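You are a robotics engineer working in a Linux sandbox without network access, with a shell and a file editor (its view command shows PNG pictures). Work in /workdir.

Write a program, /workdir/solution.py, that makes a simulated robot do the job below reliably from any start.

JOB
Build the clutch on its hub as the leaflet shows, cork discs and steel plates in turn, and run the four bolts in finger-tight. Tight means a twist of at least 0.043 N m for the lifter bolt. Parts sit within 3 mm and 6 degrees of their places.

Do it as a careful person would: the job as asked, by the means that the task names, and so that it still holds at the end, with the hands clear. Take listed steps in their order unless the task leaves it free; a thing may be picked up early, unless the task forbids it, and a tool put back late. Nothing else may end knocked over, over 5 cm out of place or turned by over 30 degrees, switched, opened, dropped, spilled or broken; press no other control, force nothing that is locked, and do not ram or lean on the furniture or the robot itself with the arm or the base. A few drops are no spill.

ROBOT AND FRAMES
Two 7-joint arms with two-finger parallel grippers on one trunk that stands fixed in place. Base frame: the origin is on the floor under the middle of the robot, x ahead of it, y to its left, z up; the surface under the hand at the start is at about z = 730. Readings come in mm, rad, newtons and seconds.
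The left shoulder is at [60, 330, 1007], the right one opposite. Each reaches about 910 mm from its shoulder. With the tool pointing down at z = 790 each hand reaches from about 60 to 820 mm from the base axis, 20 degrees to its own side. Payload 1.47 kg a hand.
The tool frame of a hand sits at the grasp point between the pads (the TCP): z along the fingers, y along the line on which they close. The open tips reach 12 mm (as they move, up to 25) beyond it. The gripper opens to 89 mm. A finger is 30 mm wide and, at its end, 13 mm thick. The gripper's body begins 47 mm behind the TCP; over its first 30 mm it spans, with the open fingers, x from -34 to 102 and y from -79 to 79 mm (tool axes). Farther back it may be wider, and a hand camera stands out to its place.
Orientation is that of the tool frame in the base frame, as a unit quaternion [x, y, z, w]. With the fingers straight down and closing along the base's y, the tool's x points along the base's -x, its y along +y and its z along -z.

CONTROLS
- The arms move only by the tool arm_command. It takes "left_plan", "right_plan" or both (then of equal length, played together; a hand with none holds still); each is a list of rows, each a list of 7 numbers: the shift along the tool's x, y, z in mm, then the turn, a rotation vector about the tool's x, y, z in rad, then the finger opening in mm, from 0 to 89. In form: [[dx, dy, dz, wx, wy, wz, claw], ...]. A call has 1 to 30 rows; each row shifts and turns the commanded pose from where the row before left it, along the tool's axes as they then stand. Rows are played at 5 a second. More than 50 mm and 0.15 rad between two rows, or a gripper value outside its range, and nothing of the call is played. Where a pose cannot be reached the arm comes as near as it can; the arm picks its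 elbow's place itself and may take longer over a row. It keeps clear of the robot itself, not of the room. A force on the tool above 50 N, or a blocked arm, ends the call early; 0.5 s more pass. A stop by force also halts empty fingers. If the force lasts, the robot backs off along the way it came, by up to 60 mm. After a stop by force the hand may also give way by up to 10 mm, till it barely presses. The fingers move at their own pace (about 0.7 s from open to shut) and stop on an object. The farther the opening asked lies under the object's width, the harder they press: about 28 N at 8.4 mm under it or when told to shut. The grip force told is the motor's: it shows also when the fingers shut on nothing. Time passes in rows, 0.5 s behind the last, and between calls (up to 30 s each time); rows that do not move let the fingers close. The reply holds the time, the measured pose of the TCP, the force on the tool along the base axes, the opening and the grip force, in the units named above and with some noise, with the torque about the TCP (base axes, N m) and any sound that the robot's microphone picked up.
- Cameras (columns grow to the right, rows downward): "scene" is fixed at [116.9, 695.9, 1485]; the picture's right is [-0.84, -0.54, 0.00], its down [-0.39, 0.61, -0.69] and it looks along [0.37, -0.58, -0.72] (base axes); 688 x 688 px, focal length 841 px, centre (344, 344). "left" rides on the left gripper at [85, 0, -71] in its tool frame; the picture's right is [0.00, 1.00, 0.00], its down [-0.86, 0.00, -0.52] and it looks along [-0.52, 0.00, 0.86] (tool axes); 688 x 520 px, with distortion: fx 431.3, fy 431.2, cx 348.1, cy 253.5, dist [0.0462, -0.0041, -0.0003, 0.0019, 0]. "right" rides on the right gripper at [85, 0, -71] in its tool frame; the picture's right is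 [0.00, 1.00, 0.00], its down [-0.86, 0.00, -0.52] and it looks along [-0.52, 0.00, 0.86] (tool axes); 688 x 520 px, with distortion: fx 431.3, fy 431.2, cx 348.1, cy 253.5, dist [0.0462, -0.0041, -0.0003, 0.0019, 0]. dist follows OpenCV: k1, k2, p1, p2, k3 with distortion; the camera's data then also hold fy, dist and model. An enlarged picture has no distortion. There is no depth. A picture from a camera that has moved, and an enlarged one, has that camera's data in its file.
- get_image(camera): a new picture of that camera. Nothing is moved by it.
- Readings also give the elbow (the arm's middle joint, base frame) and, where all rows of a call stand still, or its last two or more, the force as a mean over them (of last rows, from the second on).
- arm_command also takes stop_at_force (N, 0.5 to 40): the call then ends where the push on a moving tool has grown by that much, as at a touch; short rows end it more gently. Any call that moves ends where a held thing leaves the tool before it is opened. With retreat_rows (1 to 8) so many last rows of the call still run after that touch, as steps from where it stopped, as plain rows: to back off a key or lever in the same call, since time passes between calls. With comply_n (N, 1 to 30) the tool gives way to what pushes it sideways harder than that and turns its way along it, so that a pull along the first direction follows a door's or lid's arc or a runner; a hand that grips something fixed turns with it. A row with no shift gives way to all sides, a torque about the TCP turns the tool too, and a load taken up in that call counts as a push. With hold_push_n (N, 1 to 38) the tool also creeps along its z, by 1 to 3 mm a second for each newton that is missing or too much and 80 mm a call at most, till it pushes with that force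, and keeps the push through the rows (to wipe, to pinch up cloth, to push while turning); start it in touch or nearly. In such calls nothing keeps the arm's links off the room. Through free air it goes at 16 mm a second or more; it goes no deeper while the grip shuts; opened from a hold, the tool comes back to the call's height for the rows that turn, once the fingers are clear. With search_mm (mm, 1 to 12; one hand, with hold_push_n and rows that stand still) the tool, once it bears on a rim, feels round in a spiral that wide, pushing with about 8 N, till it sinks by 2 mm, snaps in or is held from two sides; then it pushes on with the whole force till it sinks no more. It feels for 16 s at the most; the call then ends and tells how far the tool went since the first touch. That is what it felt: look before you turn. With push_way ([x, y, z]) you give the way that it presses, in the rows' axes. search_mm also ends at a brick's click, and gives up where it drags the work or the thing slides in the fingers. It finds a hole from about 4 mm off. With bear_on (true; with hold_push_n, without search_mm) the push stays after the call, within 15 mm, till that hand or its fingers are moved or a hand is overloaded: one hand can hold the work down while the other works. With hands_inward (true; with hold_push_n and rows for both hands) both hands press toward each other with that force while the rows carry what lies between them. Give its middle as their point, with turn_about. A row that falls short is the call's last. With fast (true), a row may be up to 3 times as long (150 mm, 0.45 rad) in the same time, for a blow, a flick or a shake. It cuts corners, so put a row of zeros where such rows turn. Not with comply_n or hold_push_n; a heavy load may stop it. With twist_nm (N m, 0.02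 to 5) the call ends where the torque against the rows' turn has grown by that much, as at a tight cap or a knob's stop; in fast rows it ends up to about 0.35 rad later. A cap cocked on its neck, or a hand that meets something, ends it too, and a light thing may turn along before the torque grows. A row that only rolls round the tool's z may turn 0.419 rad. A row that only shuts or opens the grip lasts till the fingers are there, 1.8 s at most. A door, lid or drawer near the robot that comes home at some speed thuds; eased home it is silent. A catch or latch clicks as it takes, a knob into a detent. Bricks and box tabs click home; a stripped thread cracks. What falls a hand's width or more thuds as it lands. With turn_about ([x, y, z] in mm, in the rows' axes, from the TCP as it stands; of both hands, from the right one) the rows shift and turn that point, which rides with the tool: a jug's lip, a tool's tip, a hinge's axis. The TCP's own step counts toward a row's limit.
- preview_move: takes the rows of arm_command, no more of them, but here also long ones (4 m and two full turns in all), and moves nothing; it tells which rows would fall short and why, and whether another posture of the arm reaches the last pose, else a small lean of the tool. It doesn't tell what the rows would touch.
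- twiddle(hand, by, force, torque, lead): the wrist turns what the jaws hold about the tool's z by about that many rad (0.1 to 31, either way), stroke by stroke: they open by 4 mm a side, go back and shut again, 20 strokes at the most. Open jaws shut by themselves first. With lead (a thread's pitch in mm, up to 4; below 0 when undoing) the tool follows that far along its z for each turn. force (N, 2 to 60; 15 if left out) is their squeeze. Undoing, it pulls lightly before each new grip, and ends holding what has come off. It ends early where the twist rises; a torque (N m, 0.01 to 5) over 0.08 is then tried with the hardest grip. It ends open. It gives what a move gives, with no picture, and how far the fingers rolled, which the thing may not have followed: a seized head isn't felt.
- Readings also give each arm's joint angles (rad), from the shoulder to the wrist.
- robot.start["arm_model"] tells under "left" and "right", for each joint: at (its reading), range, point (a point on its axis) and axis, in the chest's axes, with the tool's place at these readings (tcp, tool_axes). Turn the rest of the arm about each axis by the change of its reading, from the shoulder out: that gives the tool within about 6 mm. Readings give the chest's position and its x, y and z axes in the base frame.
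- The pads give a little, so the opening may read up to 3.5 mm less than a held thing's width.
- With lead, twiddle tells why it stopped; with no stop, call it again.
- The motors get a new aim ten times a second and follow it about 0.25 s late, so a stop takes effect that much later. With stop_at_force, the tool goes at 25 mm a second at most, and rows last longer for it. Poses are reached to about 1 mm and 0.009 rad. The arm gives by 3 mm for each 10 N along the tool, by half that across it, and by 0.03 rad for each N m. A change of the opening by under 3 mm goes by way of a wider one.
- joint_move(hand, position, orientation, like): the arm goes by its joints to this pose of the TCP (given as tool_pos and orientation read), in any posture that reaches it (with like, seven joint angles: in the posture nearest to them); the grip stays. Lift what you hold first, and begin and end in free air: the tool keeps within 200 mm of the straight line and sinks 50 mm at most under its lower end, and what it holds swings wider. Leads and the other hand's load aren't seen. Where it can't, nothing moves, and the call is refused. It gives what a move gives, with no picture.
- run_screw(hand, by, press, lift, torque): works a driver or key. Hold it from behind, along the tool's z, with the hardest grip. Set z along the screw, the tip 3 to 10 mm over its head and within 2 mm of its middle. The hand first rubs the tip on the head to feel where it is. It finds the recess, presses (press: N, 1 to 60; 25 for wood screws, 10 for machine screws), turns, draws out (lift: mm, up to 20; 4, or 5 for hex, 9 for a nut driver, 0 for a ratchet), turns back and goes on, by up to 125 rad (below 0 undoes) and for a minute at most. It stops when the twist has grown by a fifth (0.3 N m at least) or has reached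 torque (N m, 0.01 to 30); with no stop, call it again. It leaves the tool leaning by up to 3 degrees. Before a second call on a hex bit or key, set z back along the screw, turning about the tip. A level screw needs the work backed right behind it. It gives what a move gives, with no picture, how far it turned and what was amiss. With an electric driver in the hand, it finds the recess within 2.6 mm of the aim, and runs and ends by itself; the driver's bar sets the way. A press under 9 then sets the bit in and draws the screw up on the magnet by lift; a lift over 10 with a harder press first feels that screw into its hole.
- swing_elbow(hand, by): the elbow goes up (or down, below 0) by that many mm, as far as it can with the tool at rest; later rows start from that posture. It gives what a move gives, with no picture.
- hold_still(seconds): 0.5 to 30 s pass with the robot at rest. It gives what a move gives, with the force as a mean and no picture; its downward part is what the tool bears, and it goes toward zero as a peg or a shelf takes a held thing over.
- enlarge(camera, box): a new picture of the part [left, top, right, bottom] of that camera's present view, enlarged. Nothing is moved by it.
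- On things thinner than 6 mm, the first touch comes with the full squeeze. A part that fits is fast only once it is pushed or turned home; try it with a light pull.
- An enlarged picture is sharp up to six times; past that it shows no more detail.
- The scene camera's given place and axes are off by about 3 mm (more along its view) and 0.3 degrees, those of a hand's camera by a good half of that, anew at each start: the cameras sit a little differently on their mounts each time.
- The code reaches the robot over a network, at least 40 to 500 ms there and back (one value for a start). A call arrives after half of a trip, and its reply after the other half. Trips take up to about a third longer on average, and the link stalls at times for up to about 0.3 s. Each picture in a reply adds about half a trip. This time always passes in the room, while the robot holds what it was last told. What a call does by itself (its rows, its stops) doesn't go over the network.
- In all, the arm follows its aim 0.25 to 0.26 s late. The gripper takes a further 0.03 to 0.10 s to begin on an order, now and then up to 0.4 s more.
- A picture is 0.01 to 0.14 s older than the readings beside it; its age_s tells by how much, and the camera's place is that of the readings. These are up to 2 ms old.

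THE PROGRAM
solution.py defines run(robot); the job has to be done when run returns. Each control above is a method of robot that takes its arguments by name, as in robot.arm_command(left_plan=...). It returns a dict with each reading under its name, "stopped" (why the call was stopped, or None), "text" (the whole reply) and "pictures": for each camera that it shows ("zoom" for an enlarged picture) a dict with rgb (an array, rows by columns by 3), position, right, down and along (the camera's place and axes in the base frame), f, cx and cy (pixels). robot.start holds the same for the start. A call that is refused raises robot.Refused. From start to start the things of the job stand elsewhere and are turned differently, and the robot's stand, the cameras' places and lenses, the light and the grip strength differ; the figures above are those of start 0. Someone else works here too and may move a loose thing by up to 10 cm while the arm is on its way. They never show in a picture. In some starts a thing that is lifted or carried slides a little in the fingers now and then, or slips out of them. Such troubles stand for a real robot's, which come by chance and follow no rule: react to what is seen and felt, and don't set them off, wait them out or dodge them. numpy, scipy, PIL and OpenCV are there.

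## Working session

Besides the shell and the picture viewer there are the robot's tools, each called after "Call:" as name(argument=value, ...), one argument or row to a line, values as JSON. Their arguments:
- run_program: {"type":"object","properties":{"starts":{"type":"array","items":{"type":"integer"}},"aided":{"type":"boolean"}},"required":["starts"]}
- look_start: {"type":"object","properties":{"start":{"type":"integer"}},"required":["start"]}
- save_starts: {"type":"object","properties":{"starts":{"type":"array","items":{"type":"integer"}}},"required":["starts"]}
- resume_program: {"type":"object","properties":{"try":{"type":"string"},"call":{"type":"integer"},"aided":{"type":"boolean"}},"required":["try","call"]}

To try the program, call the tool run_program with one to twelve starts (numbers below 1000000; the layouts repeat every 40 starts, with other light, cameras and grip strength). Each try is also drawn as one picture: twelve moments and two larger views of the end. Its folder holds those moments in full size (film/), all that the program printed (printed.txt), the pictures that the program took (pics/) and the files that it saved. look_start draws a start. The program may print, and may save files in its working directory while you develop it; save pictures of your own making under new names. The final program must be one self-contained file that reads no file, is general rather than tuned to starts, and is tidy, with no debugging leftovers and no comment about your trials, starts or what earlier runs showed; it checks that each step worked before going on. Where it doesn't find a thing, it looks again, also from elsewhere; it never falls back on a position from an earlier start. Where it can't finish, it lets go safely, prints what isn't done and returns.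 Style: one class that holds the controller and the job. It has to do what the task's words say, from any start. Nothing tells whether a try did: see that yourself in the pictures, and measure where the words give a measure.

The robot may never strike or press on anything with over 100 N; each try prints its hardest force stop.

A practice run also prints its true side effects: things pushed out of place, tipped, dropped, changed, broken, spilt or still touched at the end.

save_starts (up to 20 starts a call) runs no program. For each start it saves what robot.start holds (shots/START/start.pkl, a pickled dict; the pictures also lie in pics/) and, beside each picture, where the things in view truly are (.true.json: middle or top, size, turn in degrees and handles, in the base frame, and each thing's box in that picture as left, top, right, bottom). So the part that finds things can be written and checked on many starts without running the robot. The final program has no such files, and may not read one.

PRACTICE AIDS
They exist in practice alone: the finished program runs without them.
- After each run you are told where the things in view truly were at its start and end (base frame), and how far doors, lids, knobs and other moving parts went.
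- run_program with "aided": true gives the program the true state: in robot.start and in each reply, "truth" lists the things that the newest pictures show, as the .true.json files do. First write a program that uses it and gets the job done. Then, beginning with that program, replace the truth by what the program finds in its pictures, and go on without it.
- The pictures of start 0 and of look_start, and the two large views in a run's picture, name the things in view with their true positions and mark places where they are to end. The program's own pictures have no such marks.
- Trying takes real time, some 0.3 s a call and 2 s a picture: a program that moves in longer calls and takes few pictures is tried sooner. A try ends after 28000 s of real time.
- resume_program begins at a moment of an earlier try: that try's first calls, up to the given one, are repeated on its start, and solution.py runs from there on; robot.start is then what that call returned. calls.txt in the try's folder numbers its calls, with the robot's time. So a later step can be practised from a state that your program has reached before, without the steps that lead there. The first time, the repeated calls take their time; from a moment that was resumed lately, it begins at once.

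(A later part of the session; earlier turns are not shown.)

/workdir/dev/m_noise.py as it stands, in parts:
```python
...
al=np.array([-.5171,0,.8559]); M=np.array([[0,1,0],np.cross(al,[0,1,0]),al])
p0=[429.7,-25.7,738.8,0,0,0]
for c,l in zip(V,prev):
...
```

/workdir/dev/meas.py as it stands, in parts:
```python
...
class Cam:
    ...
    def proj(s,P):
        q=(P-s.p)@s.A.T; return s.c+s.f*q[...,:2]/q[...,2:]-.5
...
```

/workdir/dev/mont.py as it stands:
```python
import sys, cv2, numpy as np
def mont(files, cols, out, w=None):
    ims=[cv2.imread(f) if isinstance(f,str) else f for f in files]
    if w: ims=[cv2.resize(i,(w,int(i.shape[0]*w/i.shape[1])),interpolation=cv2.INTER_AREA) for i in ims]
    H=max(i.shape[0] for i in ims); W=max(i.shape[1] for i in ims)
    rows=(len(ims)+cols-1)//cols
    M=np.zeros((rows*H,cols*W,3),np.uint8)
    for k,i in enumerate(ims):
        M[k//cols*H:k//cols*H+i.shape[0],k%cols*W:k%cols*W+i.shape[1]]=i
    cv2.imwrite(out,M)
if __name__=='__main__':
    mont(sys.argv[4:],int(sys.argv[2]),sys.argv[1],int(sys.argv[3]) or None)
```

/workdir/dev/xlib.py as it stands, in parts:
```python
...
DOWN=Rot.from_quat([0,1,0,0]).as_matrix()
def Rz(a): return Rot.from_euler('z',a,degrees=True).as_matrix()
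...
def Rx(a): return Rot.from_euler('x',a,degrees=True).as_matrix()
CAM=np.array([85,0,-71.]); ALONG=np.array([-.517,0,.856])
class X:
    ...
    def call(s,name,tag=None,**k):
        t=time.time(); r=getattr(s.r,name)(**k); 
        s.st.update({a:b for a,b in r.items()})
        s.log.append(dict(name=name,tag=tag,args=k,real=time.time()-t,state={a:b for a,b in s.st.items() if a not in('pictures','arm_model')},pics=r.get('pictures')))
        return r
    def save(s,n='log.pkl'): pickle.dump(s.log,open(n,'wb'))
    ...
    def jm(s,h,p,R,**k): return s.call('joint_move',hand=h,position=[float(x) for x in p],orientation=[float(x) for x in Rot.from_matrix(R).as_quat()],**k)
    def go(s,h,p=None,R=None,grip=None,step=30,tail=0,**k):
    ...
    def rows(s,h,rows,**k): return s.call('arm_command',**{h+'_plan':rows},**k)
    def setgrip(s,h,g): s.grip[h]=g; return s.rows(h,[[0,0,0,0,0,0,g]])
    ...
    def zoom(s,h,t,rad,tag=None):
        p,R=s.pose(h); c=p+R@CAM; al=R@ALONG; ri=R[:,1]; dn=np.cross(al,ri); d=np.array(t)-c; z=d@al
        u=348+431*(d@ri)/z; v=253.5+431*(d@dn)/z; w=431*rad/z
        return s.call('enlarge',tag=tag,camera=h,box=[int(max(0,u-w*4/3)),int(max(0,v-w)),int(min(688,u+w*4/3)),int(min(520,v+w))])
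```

```bash
cd /workdir; sed -i 's/^    print(str(l\[.*/    rows.append((q-top-o,fk(c.q)-o,c.tp-o,q-o,Rot.from_rotvec(p[3:]).as_matrix().T@c.A.T@M,c.q,c.A.T@M))/; s/^p0=\[429.7/rows=[];p0=[429.7/' dev/m_noise.py; cat >> dev/m_noise.py <<'E'
pickle.dump(rows,open('/workdir/dev/noise.pkl','wb'))
T=np.array([r[0] for r in rows]);F=np.array([r[1] for r in rows]);P=np.array([r[2] for r in rows]);C=np.array([r[3] for r in rows])
for n,A in (('fk',F),('tcp',P),('cam',C)): print(n,(A-T).std(0),1.48*np.median(abs(A-T-np.median(A-T,0)),0))
Q=np.array([r[5] for r in rows]); print(np.degrees(Q[::4])*10)
for r,c in list(zip(rows,V))[:30]: print(r[0],r[1]-r[0],Rot.from_matrix(r[4]@rows[0][4].T).as_rotvec()*1000,Rot.from_matrix(r[6]@rows[0][6].T).as_rotvec()*1000, (c.rgb[300:,:80].astype(int).sum(2)<110).sum())
E
python3 dev/m_noise.py
```

```text
fk [0.68 0.66 0.63] [0.28 0.34 0.48]
tcp [0.82 0.74 0.86] [0.47 0.5  0.58]
cam [0.51 0.62 0.67] [0.37 0.6  0.57]
[[ 511.08   88.81 -122.04 1242.75   26.93  470.97 -531.13]
 [ 511.08   88.24 -122.04 1245.04   26.93  469.83 -529.99]
 [ 511.08   89.95 -120.89 1239.88   26.93  472.12 -531.13]
 [ 511.08   92.25 -120.89 1237.02   28.07  473.26 -529.99]
 [ 511.08   89.95 -120.89 1238.73   26.93  472.12 -529.99]
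 [ 508.79   93.97 -120.89 1234.15   28.07  473.26 -532.85]
 [ 508.79   92.82 -119.75 1239.88   28.07  469.25 -532.28]
 [ 508.79   93.97 -119.18 1239.88   28.07  469.25 -531.13]
 [ 507.07   91.1  -116.88 1238.73   26.93  473.26 -529.99]
 [ 503.06   88.24 -112.87 1241.03   25.21  473.26 -528.84]
 [ 499.05   88.81 -108.86 1242.75   25.21  469.83 -528.27]
 [ 495.04   89.95 -104.28 1242.17   24.06  469.83 -528.27]]
[-2.08 -4.93 -0.1 ] [1.52 1.84 0.71] [ 0. -0.  0.] [-0. -0.  0.] 8215
[-2.08 -5.04  0.11] [ 0.71  1.25 -0.4 ] [-1.32  0.85 -6.46] [ 0.95 -1.    0.23] 8240
[-2.07 -5.04  0.14] [ 0.7   1.25 -0.43] [-0.5   1.18 -7.07] [ 0.95 -1.    0.23] 8293
[-2.05 -5.06  0.14] [ 0.69  1.27 -0.43] [ 0.37  1.49 -7.45] [ 0.92 -0.99  0.11] 8288
[-2.09 -5.05  0.08] [ 0.72  1.26 -0.37] [-1.16  0.33 -5.94] [ 0.95 -1.03  0.14] 8228
[-1.22 -4.59  1.12] [0.67 1.59 0.19] [-0.53  2.25 -4.14] [ 1.25 -1.3  -1.25] 8310
[-0.83 -4.21  0.4 ] [0.98 1.69 0.75] [-7.29  5.9  -2.71] [ 2.2  -0.42 -0.63] 8375
[-1.17 -4.65  0.05] [0.69 2.89 1.06] [ 0.13  2.12 -3.7 ] [ 2.28 -0.51 -0.55] 8350
[-0.37 -4.02  1.08] [0.21 2.55 0.32] [ 1.1   2.52 -7.28] [ 0.81 -1.32 -1.72] 8400
[-0.15 -2.59  1.05] [0.68 1.97 0.22] [ 0.86  1.93 -3.05] [ 1.84 -1.72 -0.1 ] 8522
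[-0.12 -2.67  1.07] [0.66 2.05 0.2 ] [1.53 1.83 7.64] [ 1.93 -1.82 -0.23] 8452
[-0.13 -2.68  1.08] [0.66 2.06 0.19] [1.28 1.81 9.64] [ 1.93 -1.82 -0.23] 8394
[-0.1  -2.69  1.04] [0.63 2.08 0.23] [1.67 1.84 6.84] [ 1.84 -1.82 -0.24] 8429
[-0.03 -2.67 -0.06] [0.62 1.98 0.41] [0.68 1.72 0.15] [ 1.48 -0.5  -1.26] 8626
[-0.01 -2.67  0.02] [0.61 1.98 0.32] [0.72 2.28 2.27] [ 1.48 -0.5  -1.26] 8463
[-0.99 -3.17  1.09] [0.84 1.7  0.3 ] [ 1.55  1.29 -2.07] [ 0.67 -1.12 -0.43] 8358
[-0.84 -3.17  1.05] [1.32 2.25 1.1 ] [1.7  3.74 1.01] [ 0.67 -1.11 -0.55] 8356
[ 0.01 -2.61  1.  ] [-0.11  2.75  0.24] [-1.05  1.49 -3.81] [ 0.22  0.12 -0.57] 8429
[ 0.61 -3.64  0.98] [-0.11  1.73 -0.47] [-0.04  2.38 -4.87] [ 1.65  0.11 -0.25] 8496
[ 0.77 -3.75  1.35] [2.41 2.18 0.34] [-37.58 -11.96  -0.92] [-0.71 -2.08  0.63] 8529
[ 0.64 -3.7   1.13] [2.44 2.64 0.63] [-40.56 -11.25  -2.27] [-0.85 -2.11  0.92] 8612
[ 0.72 -2.67  2.24] [ 0.94  1.77 -0.71] [-37.72  -7.61 -10.69] [ 0.81 -2.01 -1.22] 8436
[ 0.23 -2.75  0.24] [0.71 1.18 0.17] [-21.21   6.18  -6.62] [ 2.76 -1.5  -0.44] 8446
[ 0.11 -3.75 -1.02] [0.69 1.96 0.42] [ 0.48  3.41 -1.97] [ 1.73 -1.11 -0.76] 8497
[ 0.04 -3.79 -1.  ] [0.76 2.   0.41] [1.58 2.4  3.27] [ 1.73 -1.2  -0.73] 8518
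[-0.77 -4.22 -1.95] [0.84 1.75 0.23] [1.62 1.57 0.01] [ 0.89 -0.99 -0.48] 8575
[-0.78 -3.88 -3.34] [0.84 1.9  0.44] [-0.26  1.82 -3.25] [ 0.45 -1.71 -0.76] 8700
[-1.56 -3.87 -2.44] [2.47 2.61 0.26] [-38.3   -8.52  -4.07] [ 1.84 -1.52 -0.86] 8749
[-1.48 -3.58 -1.28] [ 1.79  1.94 -0.27] [-42.76  -5.34 -10.69] [ 2.78 -0.29 -1.53] 8545
[-1.52 -3.69 -1.5 ] [2.46 2.61 0.71] [-42.68  -8.23 -13.66] [ 2.78 -0.29 -1.53] 8559
```

```bash
cd /workdir && cat > dev/e4.py <<'E'
def run(robot):
    x=X(robot)
    x.go('left',[520,200,1000],Rz(90)@DOWN); x.go('right',[520,-200,1000],Rz(-90)@DOWN)
    for g in (89,30):
        x.rows('right',[[0,0,0,0,0,0,g]]*2); x.grip['right']=g
        x.call('get_image',camera='right',tag='f')
    # left camera looks at the right fingers from the side
    x.go('right',[520,-60,930],Rz(-90)@DOWN)
    t=np.array([520,-60,940.])
    R=Rx(-40)@Rz(90)@DOWN
    x.go('left',t-R@(CAM+260*ALONG),R,tail=1); x.zoom('left',t+[0,0,40],110,'s');x.zoom('left',t-[0,0,20],36,'s')
    x.go('right',[520,-60,930],Rz(-180)@DOWN,tail=1); x.zoom('left',t+[0,0,40],110,'s');x.zoom('left',t-[0,0,20],36,'s')
    x.go('right',[520,-60,830],tail=1); x.call('get_image',camera='left',tag='s')
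    x.setgrip('right',89); x.zoom('left',t-[0,0,70],110,'s')
    x.save()
E
cat dev/xlib.py dev/e4.py > solution.py
```

```text
(no output)
```

Call:
run_program(
  starts=[0,1,2],
)

```text
start 0: the program ran to its end; ended at 18 s after 17 calls; force stops 0; side effects: none; picture: runs/008_start0/film.png
truly, at the start (base frame, mm): cork clutch disc middle [474.0, 383.0, 744.0], turned 106.0 degrees; steel clutch plate middle [481.0, -411.0, 741.0], turned -176.0 degrees; cork clutch disc middle [396.0, 196.0, 744.0], turned 178.0 degrees; steel clutch plate middle [370.0, -107.0, 738.0], turned -40.0 degrees; cork clutch disc middle [597.0, 355.0, 741.0], turned -44.0 degrees; steel clutch plate middle [563.0, -309.0, 741.0], turned -100.0 degrees; cork clutch disc middle [503.0, 240.0, 744.0], turned -172.0 degrees; gold pressure plate middle [418.0, -262.0, 749.0], turned 74.0 degrees; blue coil spring middle [515.0, -84.0, 741.0], turned -16.0 degrees; blue coil spring middle [641.0, -110.0, 747.0], turned 123.0 degrees; blue coil spring middle [672.0, 117.0, 741.0], turned -106.0 degrees; blue coil spring middle [618.0, 57.0, 747.0], turned -165.0 degrees; star plate middle [493.0, 38.0, 743.0], turned 93.0 degrees; lifter bolt middle [718.0, -96.0, 741.0], turned 109.0 degrees; lifter bolt middle [332.0, 49.0, 741.0], turned 38.0 degrees; lifter bolt middle [709.0, -281.0, 741.0], turned 83.0 degrees
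truly, at the end (base frame, mm): cork clutch disc middle [474.0, 383.0, 744.0], turned 106.0 degrees; steel clutch plate middle [481.0, -411.0, 741.0], turned -176.0 degrees; cork clutch disc middle [396.0, 196.0, 744.0], turned 178.0 degrees; steel clutch plate middle [370.0, -107.0, 738.0], turned -40.0 degrees; cork clutch disc middle [597.0, 355.0, 741.0], turned -44.0 degrees; steel clutch plate middle [563.0, -309.0, 741.0], turned -100.0 degrees; cork clutch disc middle [503.0, 240.0, 744.0], turned -172.0 degrees; gold pressure plate middle [418.0, -262.0, 749.0], turned 74.0 degrees; blue coil spring middle [515.0, -84.0, 741.0], turned -16.0 degrees; blue coil spring middle [641.0, -110.0, 747.0], turned 123.0 degrees; blue coil spring middle [672.0, 117.0, 741.0], turned -106.0 degrees; blue coil spring middle [618.0, 57.0, 747.0], turned -165.0 degrees; star plate middle [493.0, 38.0, 743.0], turned 93.0 degrees; lifter bolt middle [718.0, -96.0, 741.0], turned 109.0 degrees; lifter bolt middle [332.0, 49.0, 741.0], turned 38.0 degrees; lifter bolt middle [504.0, -25.0, 741.0], turned 7.0 degrees

start 1: the program ran to its end; ended at 20 s after 17 calls; force stops 0; side effects: none; picture: runs/008_start1/film.png
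truly, at the start (base frame, mm): cork clutch disc middle [495.0, 381.0, 741.0], turned 31.0 degrees; steel clutch plate middle [439.0, -312.0, 739.0], turned -18.0 degrees; cork clutch disc middle [684.0, 368.0, 742.0], turned -111.0 degrees; steel clutch plate middle [727.0, -372.0, 740.0], turned -78.0 degrees; cork clutch disc middle [584.0, 283.0, 743.0], turned -70.0 degrees; steel clutch plate middle [439.0, -233.0, 739.0], turned -51.0 degrees; cork clutch disc middle [706.0, 202.0, 741.0], turned 146.0 degrees; gold pressure plate middle [556.0, -282.0, 749.0], turned -129.0 degrees; blue coil spring middle [611.0, -79.0, 738.0], turned 89.0 degrees; blue coil spring middle [510.0, 15.0, 749.0], turned -20.0 degrees; blue coil spring middle [512.0, 72.0, 741.0], turned 9.0 degrees; blue coil spring middle [765.0, -208.0, 741.0], turned -126.0 degrees; star plate middle [454.0, 157.0, 747.0], turned -179.0 degrees; lifter bolt middle [418.0, -52.0, 741.0], turned 162.0 degrees; lifter bolt middle [555.0, 72.0, 741.0], turned 14.0 degrees; lifter bolt middle [428.0, -89.0, 741.0], turned 87.0 degrees
truly, at the end (base frame, mm): steel clutch plate middle [439.0, -312.0, 739.0], turned -18.0 degrees; cork clutch disc middle [684.0, 368.0, 742.0], turned -111.0 degrees; steel clutch plate middle [727.0, -372.0, 740.0], turned -78.0 degrees; cork clutch disc middle [584.0, 283.0, 743.0], turned -70.0 degrees; steel clutch plate middle [439.0, -233.0, 739.0], turned -51.0 degrees; cork clutch disc middle [706.0, 202.0, 741.0], turned 146.0 degrees; gold pressure plate middle [556.0, -282.0, 749.0], turned -129.0 degrees; blue coil spring middle [611.0, -79.0, 738.0], turned 89.0 degrees; blue coil spring middle [512.0, 72.0, 741.0], turned 9.0 degrees; blue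 coil spring middle [765.0, -208.0, 741.0], turned -126.0 degrees; star plate middle [454.0, 157.0, 747.0], turned -179.0 degrees; lifter bolt middle [418.0, -52.0, 741.0], turned 162.0 degrees; lifter bolt middle [555.0, 72.0, 741.0], turned 14.0 degrees; lifter bolt middle [428.0, -89.0, 741.0], turned 87.0 degrees; peg board middle [700.0, -25.0, 737.0], turned -90.0 degrees; ribbed drain board middle [586.0, -288.0, 736.0], turned -90.0 degrees

start 2: the program ran to its end; ended at 24 s after 17 calls; force stops 0; side effects: none; picture: runs/008_start2/film.png
truly, at the start (base frame, mm): cork clutch disc middle [577.0, 321.0, 744.0], turned -1.0 degrees; steel clutch plate middle [450.0, -231.0, 740.0], turned 147.0 degrees; cork clutch disc middle [598.0, 193.0, 744.0], turned -76.0 degrees; steel clutch plate middle [460.0, -377.0, 741.0], turned 15.0 degrees; cork clutch disc middle [775.0, 375.0, 739.0], turned 9.0 degrees; steel clutch plate middle [616.0, -164.0, 741.0], turned 92.0 degrees; cork clutch disc middle [700.0, 293.0, 744.0], turned 43.0 degrees; gold pressure plate middle [609.0, -308.0, 747.0], turned -87.0 degrees; blue coil spring middle [779.0, -188.0, 741.0], turned -140.0 degrees; blue coil spring middle [564.0, 80.0, 741.0], turned -49.0 degrees; blue coil spring middle [438.0, 82.0, 741.0], turned 180.0 degrees; blue coil spring middle [609.0, -33.0, 738.0], turned -91.0 degrees; star plate middle [495.0, -108.0, 739.0], turned 126.0 degrees; lifter bolt middle [707.0, -135.0, 736.0], turned 167.0 degrees; lifter bolt middle [799.0, -249.0, 741.0], turned -11.0 degrees; lifter bolt middle [788.0, -104.0, 741.0], turned 1.0 degrees
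truly, at the end (base frame, mm): cork clutch disc middle [577.0, 321.0, 744.0], turned -1.0 degrees; steel clutch plate middle [450.0, -231.0, 740.0], turned 147.0 degrees; cork clutch disc middle [598.0, 193.0, 744.0], turned -76.0 degrees; steel clutch plate middle [460.0, -377.0, 741.0], turned 15.0 degrees; cork clutch disc middle [775.0, 375.0, 739.0], turned 9.0 degrees; steel clutch plate middle [616.0, -164.0, 741.0], turned 92.0 degrees; cork clutch disc middle [700.0, 293.0, 744.0], turned 43.0 degrees; gold pressure plate middle [609.0, -308.0, 747.0], turned -87.0 degrees; blue coil spring middle [779.0, -188.0, 741.0], turned -140.0 degrees; blue coil spring middle [564.0, 80.0, 741.0], turned -49.0 degrees; blue coil spring middle [438.0, 82.0, 741.0], turned 180.0 degrees; blue coil spring middle [609.0, -33.0, 738.0], turned -91.0 degrees; star plate middle [495.0, -108.0, 739.0], turned 126.0 degrees; lifter bolt middle [707.0, -135.0, 736.0], turned 167.0 degrees; lifter bolt middle [799.0, -249.0, 741.0], turned -11.0 degrees; lifter bolt middle [788.0, -104.0, 741.0], turned 1.0 degrees
```

```bash
cd /workdir; ls runs; ls -la --time-style=full-iso runs/*/log.pkl | tail -3; python3 - <<'E'
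import pickle,sys,glob
sys.path.insert(0,'dev')
from mont import mont
L=pickle.load(open(glob.glob('runs/008*/log.pkl')[0],'rb'))
mont([list(l['pics'].values())[0]['rgb'][...,::-1] for l in L if l['tag']],3,'view/m1.png')
for l in L: print(l['name'],l['state']['stopped'],l['state']['left_tool_pos'],l['state']['right_tool_pos'])
E
```

```text
003_start0
004_start0
005_start0
006_start0
007_start0
008_start0
008_start1
008_start2
-rw-r--r-- 1 agent agent  8570092 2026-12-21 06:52:01.711631997 +0000 runs/008_start0/log.pkl
-rw-r--r-- 1 agent agent  8569795 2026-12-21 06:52:10.199631616 +0000 runs/008_start1/log.pkl
-rw-r--r-- 1 agent agent  8570091 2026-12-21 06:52:06.483631782 +0000 runs/008_start2/log.pkl
arm_command None [519.5, 200.0, 1000.1] [433.9, -159.7, 1013.9]
arm_command None [519.1, 199.9, 1000.1] [522.0, -199.8, 999.9]
arm_command None [519.1, 200.0, 1000.1] [522.1, -199.7, 999.5]
get_image None [519.1, 200.0, 1000.1] [522.1, -199.7, 999.5]
arm_command None [519.1, 200.0, 1000.1] [522.1, -199.7, 999.6]
get_image None [519.1, 200.0, 1000.1] [522.1, -199.7, 999.6]
arm_command None [519.1, 200.1, 1000.1] [518.9, -61.4, 928.0]
arm_command None [519.8, 27.6, 1075.4] [518.9, -61.9, 927.9]
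enlarge None [519.8, 27.6, 1075.4] [518.9, -61.9, 927.9]
enlarge None [519.8, 27.6, 1075.4] [518.9, -61.9, 927.9]
arm_command None [519.8, 27.7, 1075.5] [517.4, -61.5, 930.0]
enlarge None [519.8, 27.7, 1075.5] [517.4, -61.5, 930.0]
enlarge None [519.8, 27.7, 1075.5] [517.4, -61.5, 930.0]
arm_command None [519.8, 27.7, 1075.5] [521.1, -59.9, 830.3]
get_image None [519.8, 27.7, 1075.5] [521.1, -59.9, 830.3]
arm_command None [519.8, 27.6, 1075.5] [521.2, -59.9, 830.6]
enlarge None [519.8, 27.6, 1075.5] [521.2, -59.9, 830.6]
```

View /workdir/view/m1.png

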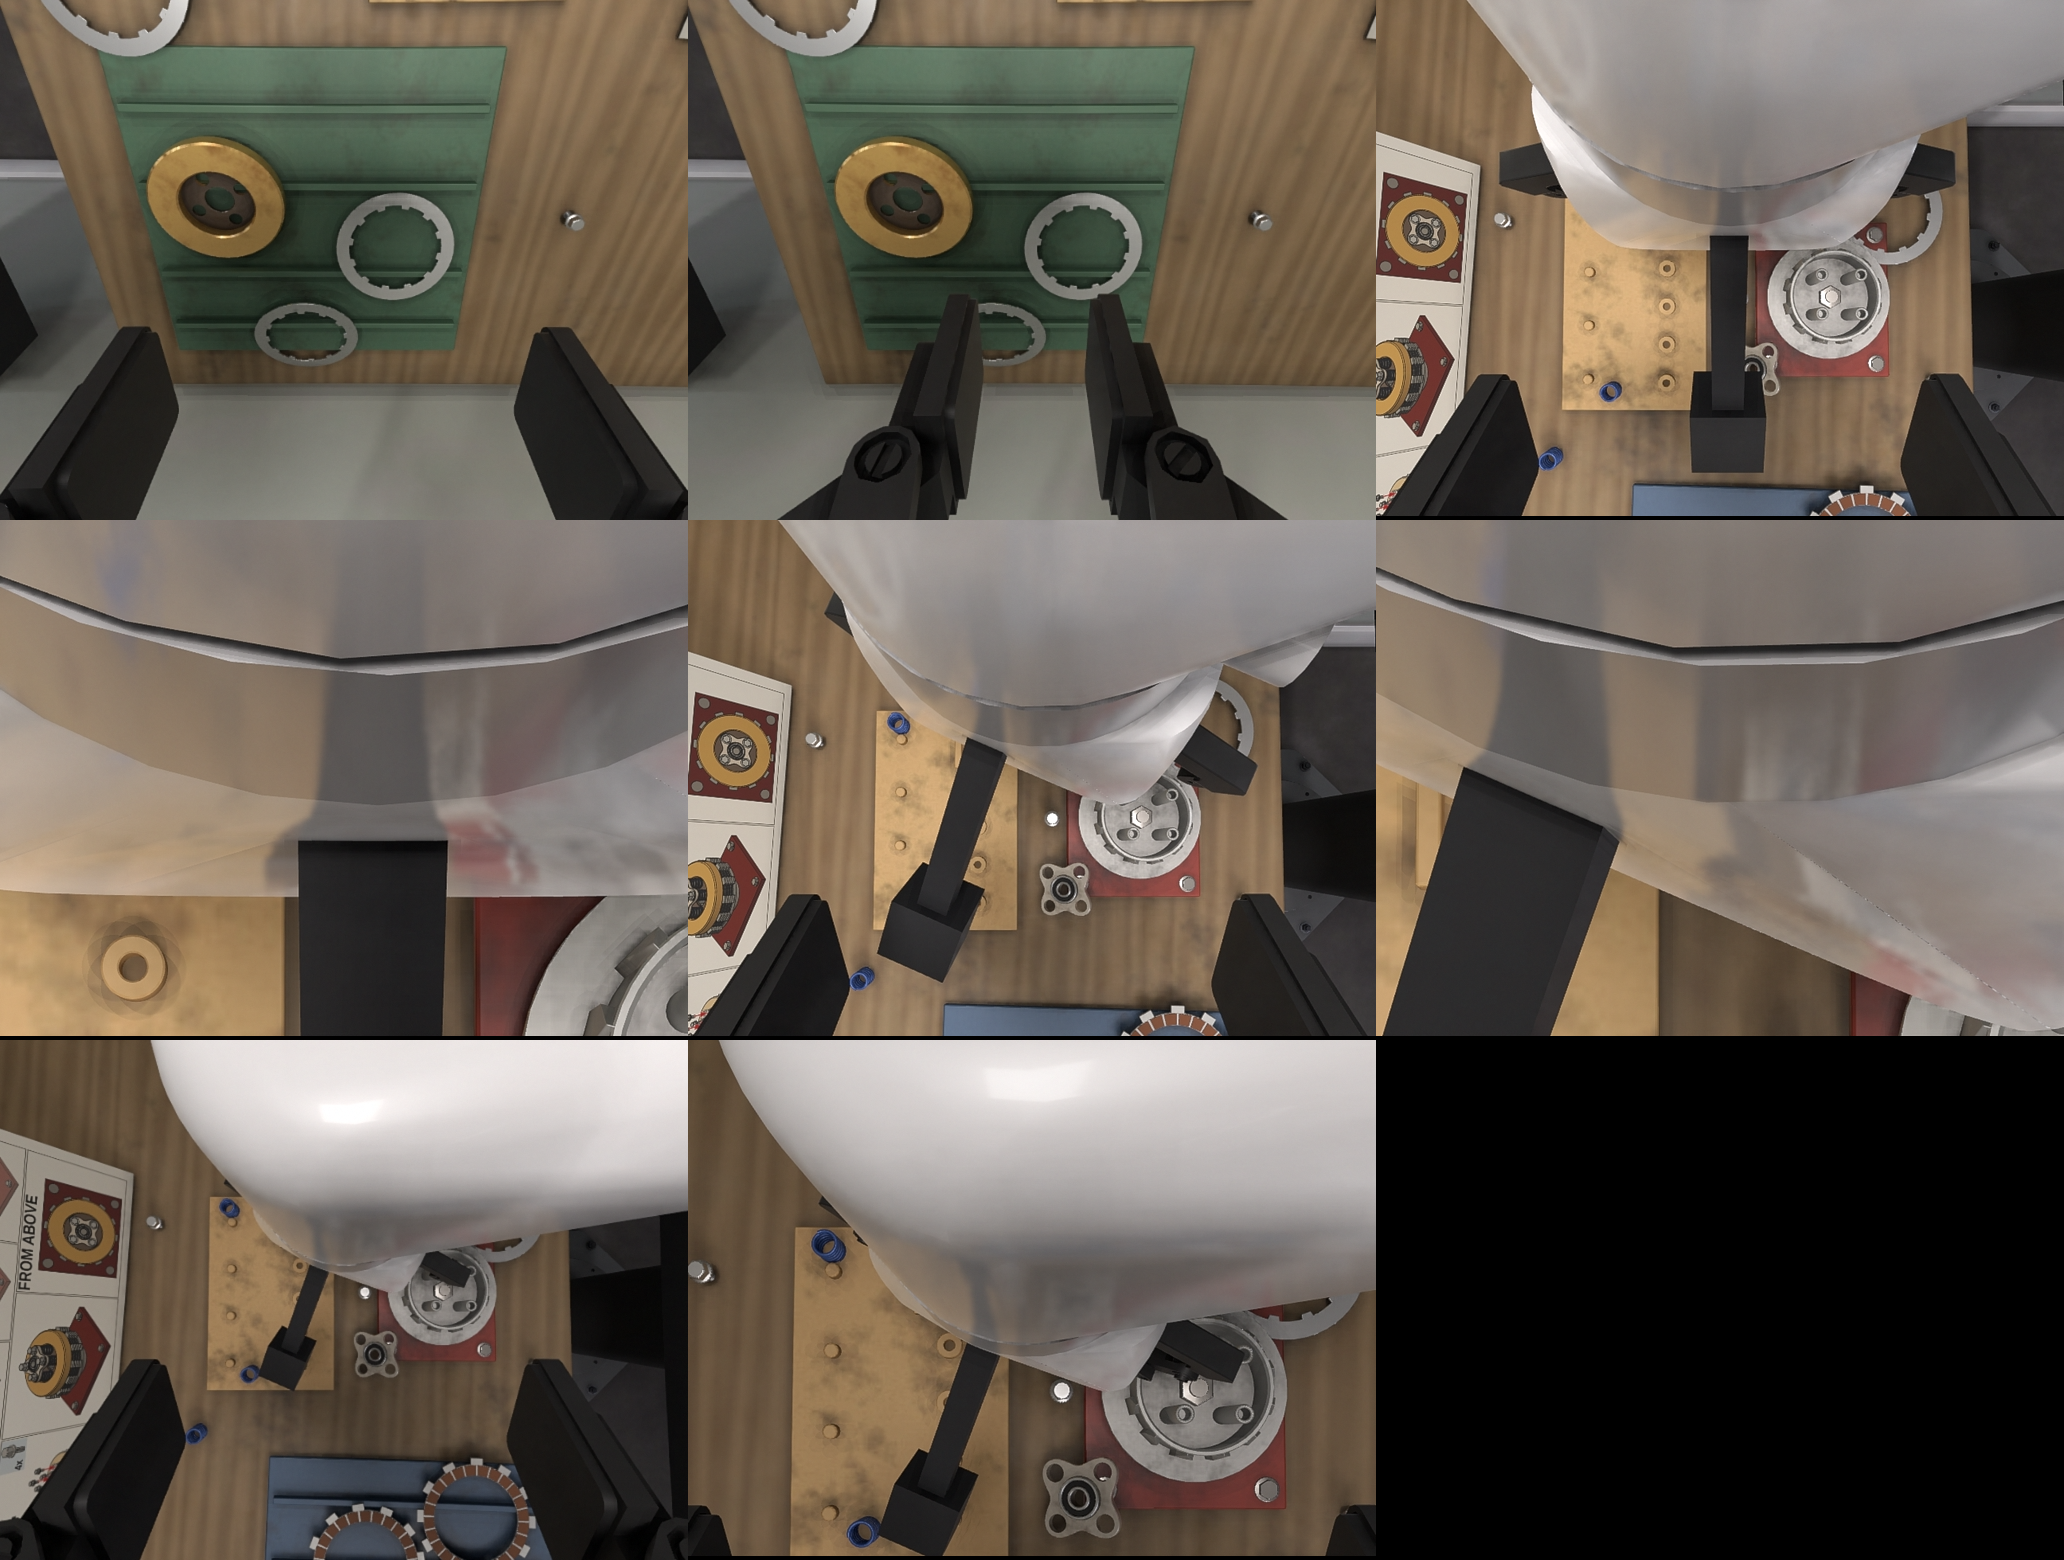

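```bash
cd /workdir && cat > dev/e4.py <<'E'
def run(robot):
    x=X(robot); c=robot.start['pictures']['scene']; v=np.array(c['along']); r=np.array(c['right']); d=np.array(c['down'])
    t=np.array(c['position'])+620*v
    for R in (np.c_[-v,r,d],np.c_[r,v,d]):
        if np.linalg.det(R)<0: R[:,1]*=-1
        try: x.jm('left',t,R)
        except robot.Refused as e: print(e); continue
        for g in (89,14):
            x.setgrip('left',g); x.call('enlarge',camera='scene',box=[164,64,524,424],tag='s')
        x.call('enlarge',camera='scene',box=[286,274,402,390],tag='s')
    x.save()
E
cat dev/xlib.py dev/e4.py > solution.py
```

```text
(no output)
```

Call:
run_program(
  starts=[0],
  aided=true,
)

```text
start 0: the program ran to its end; ended at 16 s after 12 calls; force stops 0; side effects: none; picture: runs/009_start0/film.png
truly, at the start (base frame, mm): cork clutch disc middle [474.0, 383.0, 744.0], turned 106.0 degrees; steel clutch plate middle [481.0, -411.0, 741.0], turned -176.0 degrees; cork clutch disc middle [396.0, 196.0, 744.0], turned 178.0 degrees; steel clutch plate middle [370.0, -107.0, 738.0], turned -40.0 degrees; cork clutch disc middle [597.0, 355.0, 741.0], turned -44.0 degrees; steel clutch plate middle [563.0, -309.0, 741.0], turned -100.0 degrees; cork clutch disc middle [503.0, 240.0, 744.0], turned -172.0 degrees; gold pressure plate middle [418.0, -262.0, 749.0], turned 74.0 degrees; blue coil spring middle [515.0, -84.0, 741.0], turned -16.0 degrees; blue coil spring middle [641.0, -110.0, 747.0], turned 123.0 degrees; blue coil spring middle [672.0, 117.0, 741.0], turned -106.0 degrees; blue coil spring middle [618.0, 57.0, 747.0], turned -165.0 degrees; star plate middle [493.0, 38.0, 743.0], turned 93.0 degrees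; lifter bolt middle [718.0, -96.0, 741.0], turned 109.0 degrees; lifter bolt middle [332.0, 49.0, 741.0], turned 38.0 degrees; lifter bolt middle [709.0, -281.0, 741.0], turned 83.0 degrees
truly, at the end (base frame, mm): cork clutch disc middle [474.0, 383.0, 744.0], turned 106.0 degrees; steel clutch plate middle [481.0, -411.0, 741.0], turned -176.0 degrees; cork clutch disc middle [396.0, 196.0, 744.0], turned 178.0 degrees; steel clutch plate middle [370.0, -107.0, 738.0], turned -40.0 degrees; cork clutch disc middle [597.0, 355.0, 741.0], turned -44.0 degrees; steel clutch plate middle [563.0, -309.0, 741.0], turned -100.0 degrees; cork clutch disc middle [503.0, 240.0, 744.0], turned -172.0 degrees; gold pressure plate middle [418.0, -262.0, 749.0], turned 74.0 degrees; blue coil spring middle [515.0, -84.0, 741.0], turned -16.0 degrees; blue coil spring middle [641.0, -110.0, 747.0], turned 123.0 degrees; blue coil spring middle [672.0, 117.0, 741.0], turned -106.0 degrees; blue coil spring middle [618.0, 57.0, 747.0], turned -165.0 degrees; star plate middle [493.0, 38.0, 743.0], turned 93.0 degrees; lifter bolt middle [718.0, -96.0, 741.0], turned 109.0 degrees; lifter bolt middle [332.0, 49.0, 741.0], turned 38.0 degrees; lifter bolt middle [709.0, -281.0, 741.0], turned 83.0 degrees
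```

```bash
cd /workdir; python3 - <<'E'
import pickle,sys,glob,cv2
sys.path.insert(0,'dev')
from mont import mont
from meas import *
L=pickle.load(open(glob.glob('runs/009*/log.pkl')[0],'rb'))
out=[]
for l in L:
    if l['tag']:
        c=Cam(l['pics']['zoom']); s=l['state']; p=np.array(s['left_tool_pos']);R=Rot.from_quat(s['left_orientation']).as_matrix()
        im=(255*(c.rgb[...,::-1]/255.)**.55).astype(np.uint8).copy()
        k=10 if c.f>4000 else 50
        for a in range(-100,101,k):
            for b in range(-200,51,k):
                u=c.proj(p+R[:,2]*b+c.A[0]*a); cv2.circle(im,(int(u[0]),int(u[1])),3 if a==b==0 else 1,(0,0,255),-1)
        out.append(im)
mont(out,3,'view/m1.png')
E
```

```text
(no output)
```

View /workdir/view/m1.png

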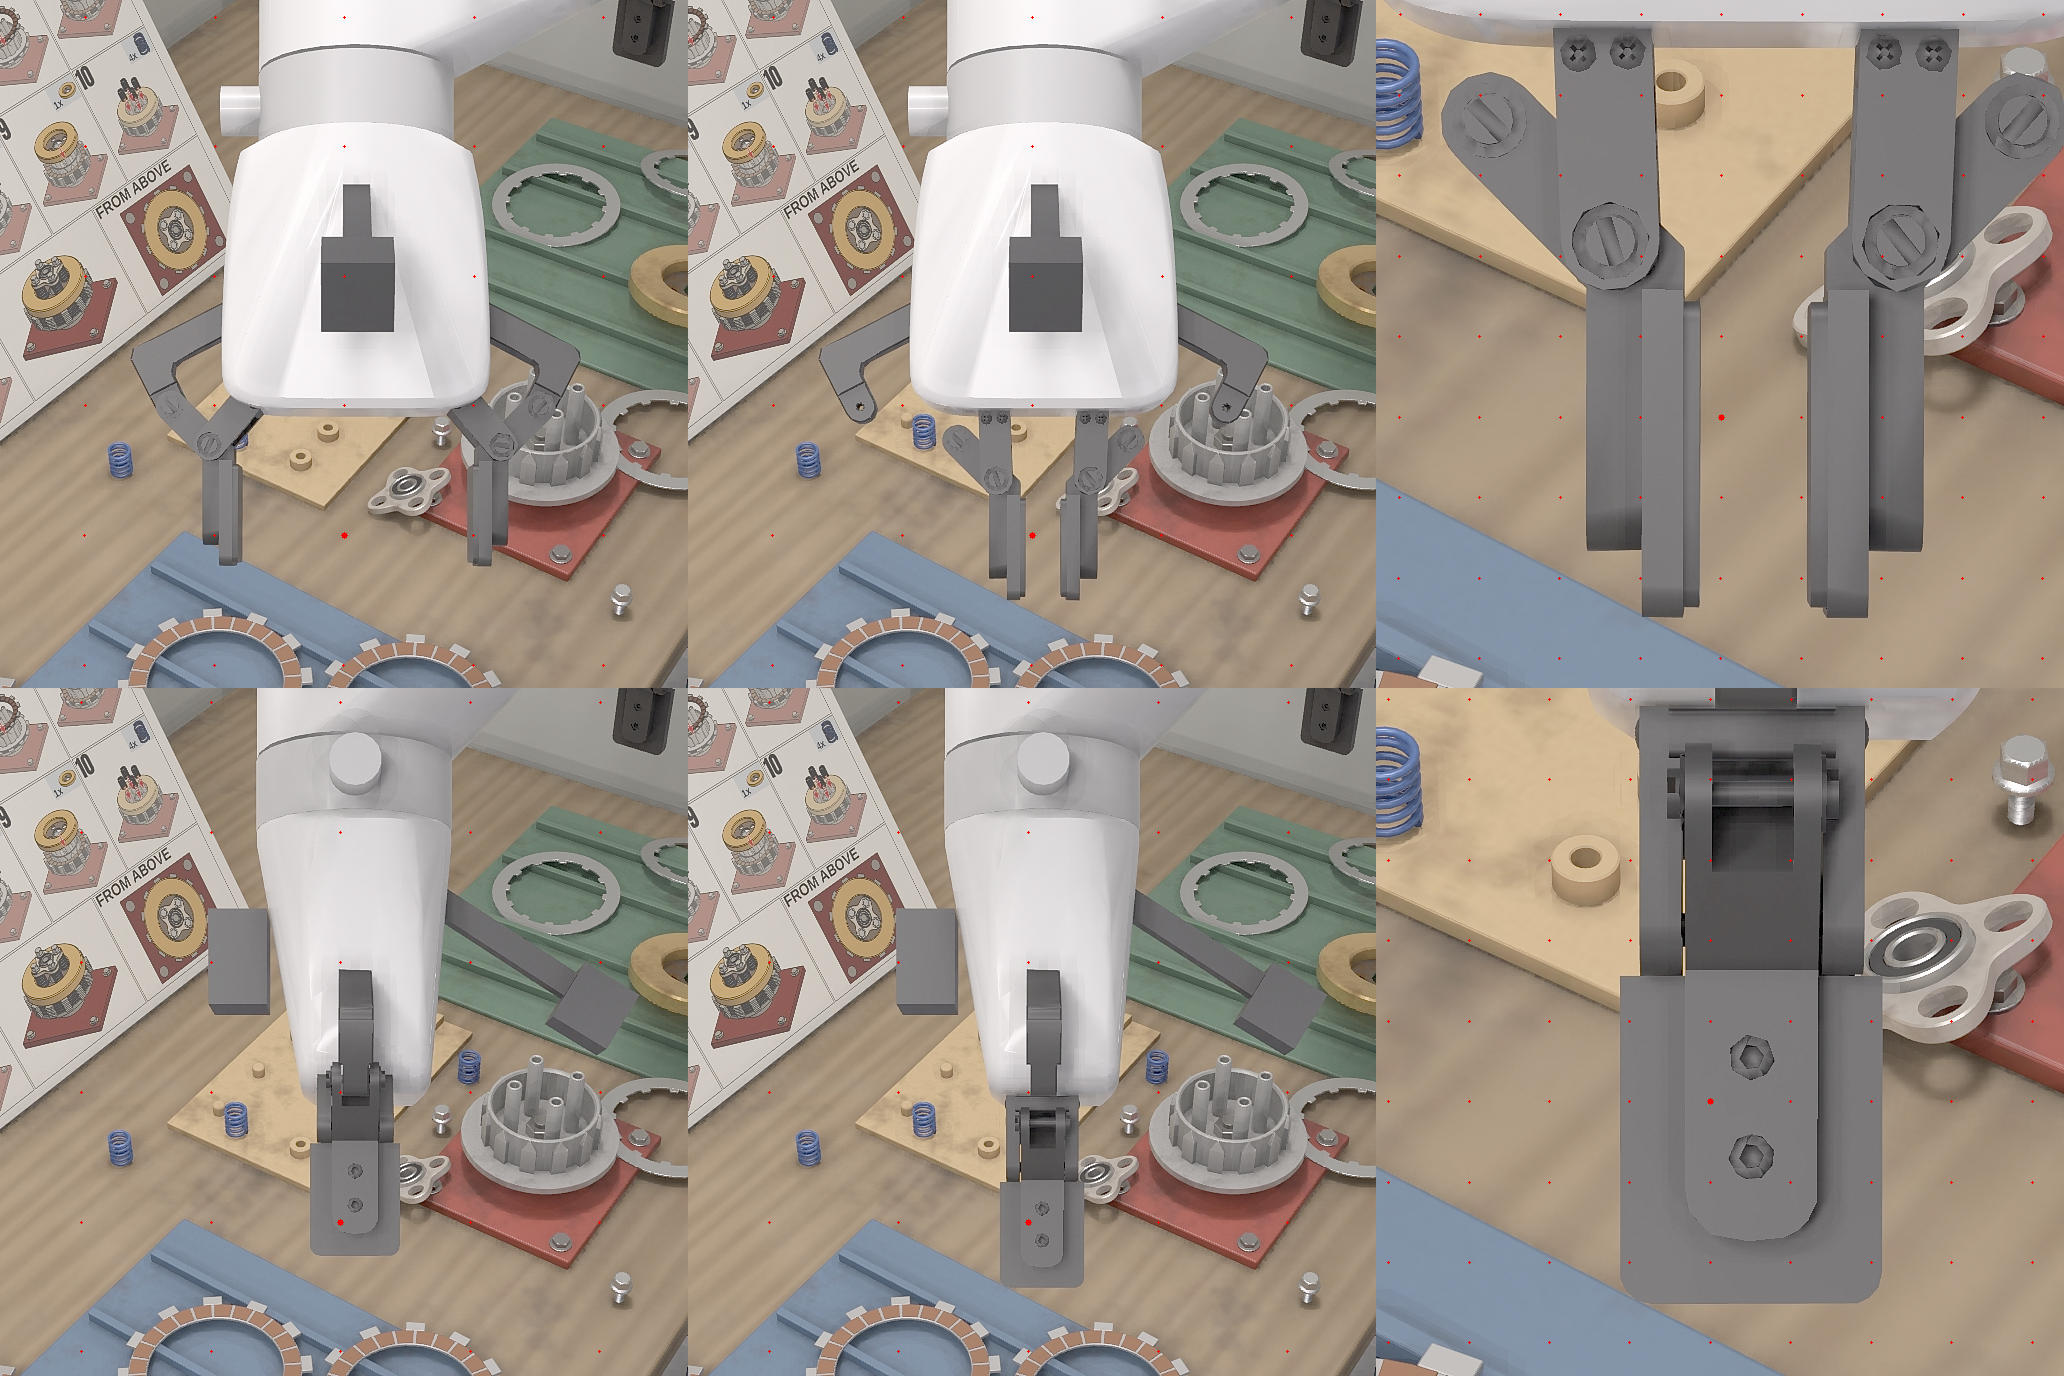

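```bash
cd /workdir && df -h . | tail -1 && mkdir -p src && cat > dev/e5.py <<'E'
import numpy as np, cv2, pickle
from types import SimpleNamespace as NS
from scipy.spatial.transform import Rotation as Rot
DOWN=np.diag([-1.,1,-1]); UP=np.array([0,0,1.])
SH={'left':np.array([60,330,1007.]),'right':np.array([60,-330,1007.])}
CAM=np.array([85,0,-71.])
def rot(v): return Rot.from_rotvec(v).as_matrix()
def Rz(a): return rot([0,0,np.radians(a)])
def Ry(a): return rot([0,np.radians(a),0])
def wrap(a): return (a+180)%360-180
def split(R):
    ax=np.cross(-UP,R[:,2]); s=np.linalg.norm(ax); w=ax/max(s,1e-9)*np.arctan2(s,-R[2,2]); Q=rot(-w)@R@DOWN
    return w,np.degrees(np.arctan2(Q[1,0],Q[0,0]))
def bearing(h,p,R):
    d=p-247*R[:,2]-SH[h]; return np.degrees(np.arctan2(d[1],d[0]))
class X:
    def __init__(s,r): s.r=r; s.st=dict(r.start); s.V=[]
    def call(s,n,**k):
        r=getattr(s.r,n)(**k); s.st.update(r)
        if r['stopped']: print(n,r['stopped'])
        return r
    def pose(s,h): return np.array(s.st[h+'_tool_pos']),Rot.from_quat(s.st[h+'_orientation']).as_matrix()
    def go(s,h,p,R):
        p0,R0=s.pose(h); p=np.array(p,float); w0,y0=split(R0); w1,y1=split(R); b0=bearing(h,p0,R0); b1=bearing(h,p,R)
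        q7=np.degrees(s.st[h+'_joint angles'][6])*(1 if h=='left' else -1)
        r0=q7+wrap(y0-b0-180-q7); r1=wrap(y1-b1-180); dy=r1+b1-r0-b0
        n=int(max(1,np.ceil(np.linalg.norm(p-p0)/45),np.ceil(np.hypot(np.radians(dy),np.linalg.norm(w1-w0))/.13)))
        rows=[];pa,Ra=p0,R0
        for t in np.arange(1,n+1)/n:
            pb=p0+t*(p-p0); Rb=rot(w0+t*(w1-w0))@Rz(y0+t*dy)@DOWN
            rows.append([*map(float,Ra.T@(pb-pa)),*map(float,Rot.from_matrix(Ra.T@Rb).as_rotvec()),89.]); pa,Ra=pb,Rb
        for i in range(0,n,30): s.call('arm_command',**{h+'_plan':rows[i:i+30]})
        pp,RR=s.pose(h); e=np.linalg.norm(pp-p); print(h,p.round(),'err %.1f'%e,'rho %.0f'%r1,np.degrees(s.st[h+'_joint angles']).round(),s.st[h+'_elbow'])
    def shot(s,h,box=(0,0,688,520),tag='wide'):
        r=s.call('enlarge',camera=h,box=list(box)); c=dict(r['pictures']['zoom']); im=c.pop('rgb'); c['png']=cv2.imencode('.jpg',im[...,::-1],[1,97,cv2.IMWRITE_JPEG_SAMPLING_FACTOR,cv2.IMWRITE_JPEG_SAMPLING_FACTOR_444])[1]
        c.update(tag=tag,hand=h,tcp=s.pose(h),opening=s.st[h+'_opening'],truth=r.get('truth')); s.V.append(c); return c,im
    def at(s,h,c,tilt):
        R=Rz(90 if h=='left' else -90)@Ry(tilt)@DOWN; s.go(h,np.array(c)-R@CAM,R)
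def run(robot):
    x=X(robot)
    x.go('left',[330,380,1030],Rz(90)@DOWN)
    x.at('right',[450,-40,1130],31); c,im=x.shot('right')
    f=im.astype(float); m=((f[...,0]>1.75*f[...,1])&(f[...,0]>50)&(f[...,2]>.7*f[...,1])).astype(np.uint8)
    m=cv2.morphologyEx(m,cv2.MORPH_OPEN,np.ones((3,3))); n,l,st,ce=cv2.connectedComponentsWithStats(cv2.dilate(m,np.ones((25,25))))
    u=ce[1+st[1:,4].argmax()]; d=c['along']+c['right']*(u[0]-c['cx'])/c['f']+c['down']*(u[1]-c['cy'])/c['f']; hub=c['position']+d*(738-c['position'][2])/d[2]; print('hub',hub)
    for h,L in (('right',[(170,-20,31),(-30,-20,31),(-30,-220,15),(170,-220,15)]),('left',[(-30,150,31),(170,150,31),(170,280,15),(-30,280,15)])):
        for dx,dy,t in L:
            x.at(h,[hub[0]+dx,hub[1]+dy,1100],t); x.shot(h)
        if h=='right':
            x.shot(h,(0,260,344,520),'fing');x.shot(h,(344,260,688,520),'fing')
            x.go('right',[300,-300,1030],Rz(-90)@DOWN)
    pickle.dump(x.V,open('views.pkl','wb'))
E
cp dev/e5.py solution.py
```

```text
/dev/vda        252G  1.9G   80G   3% /
```

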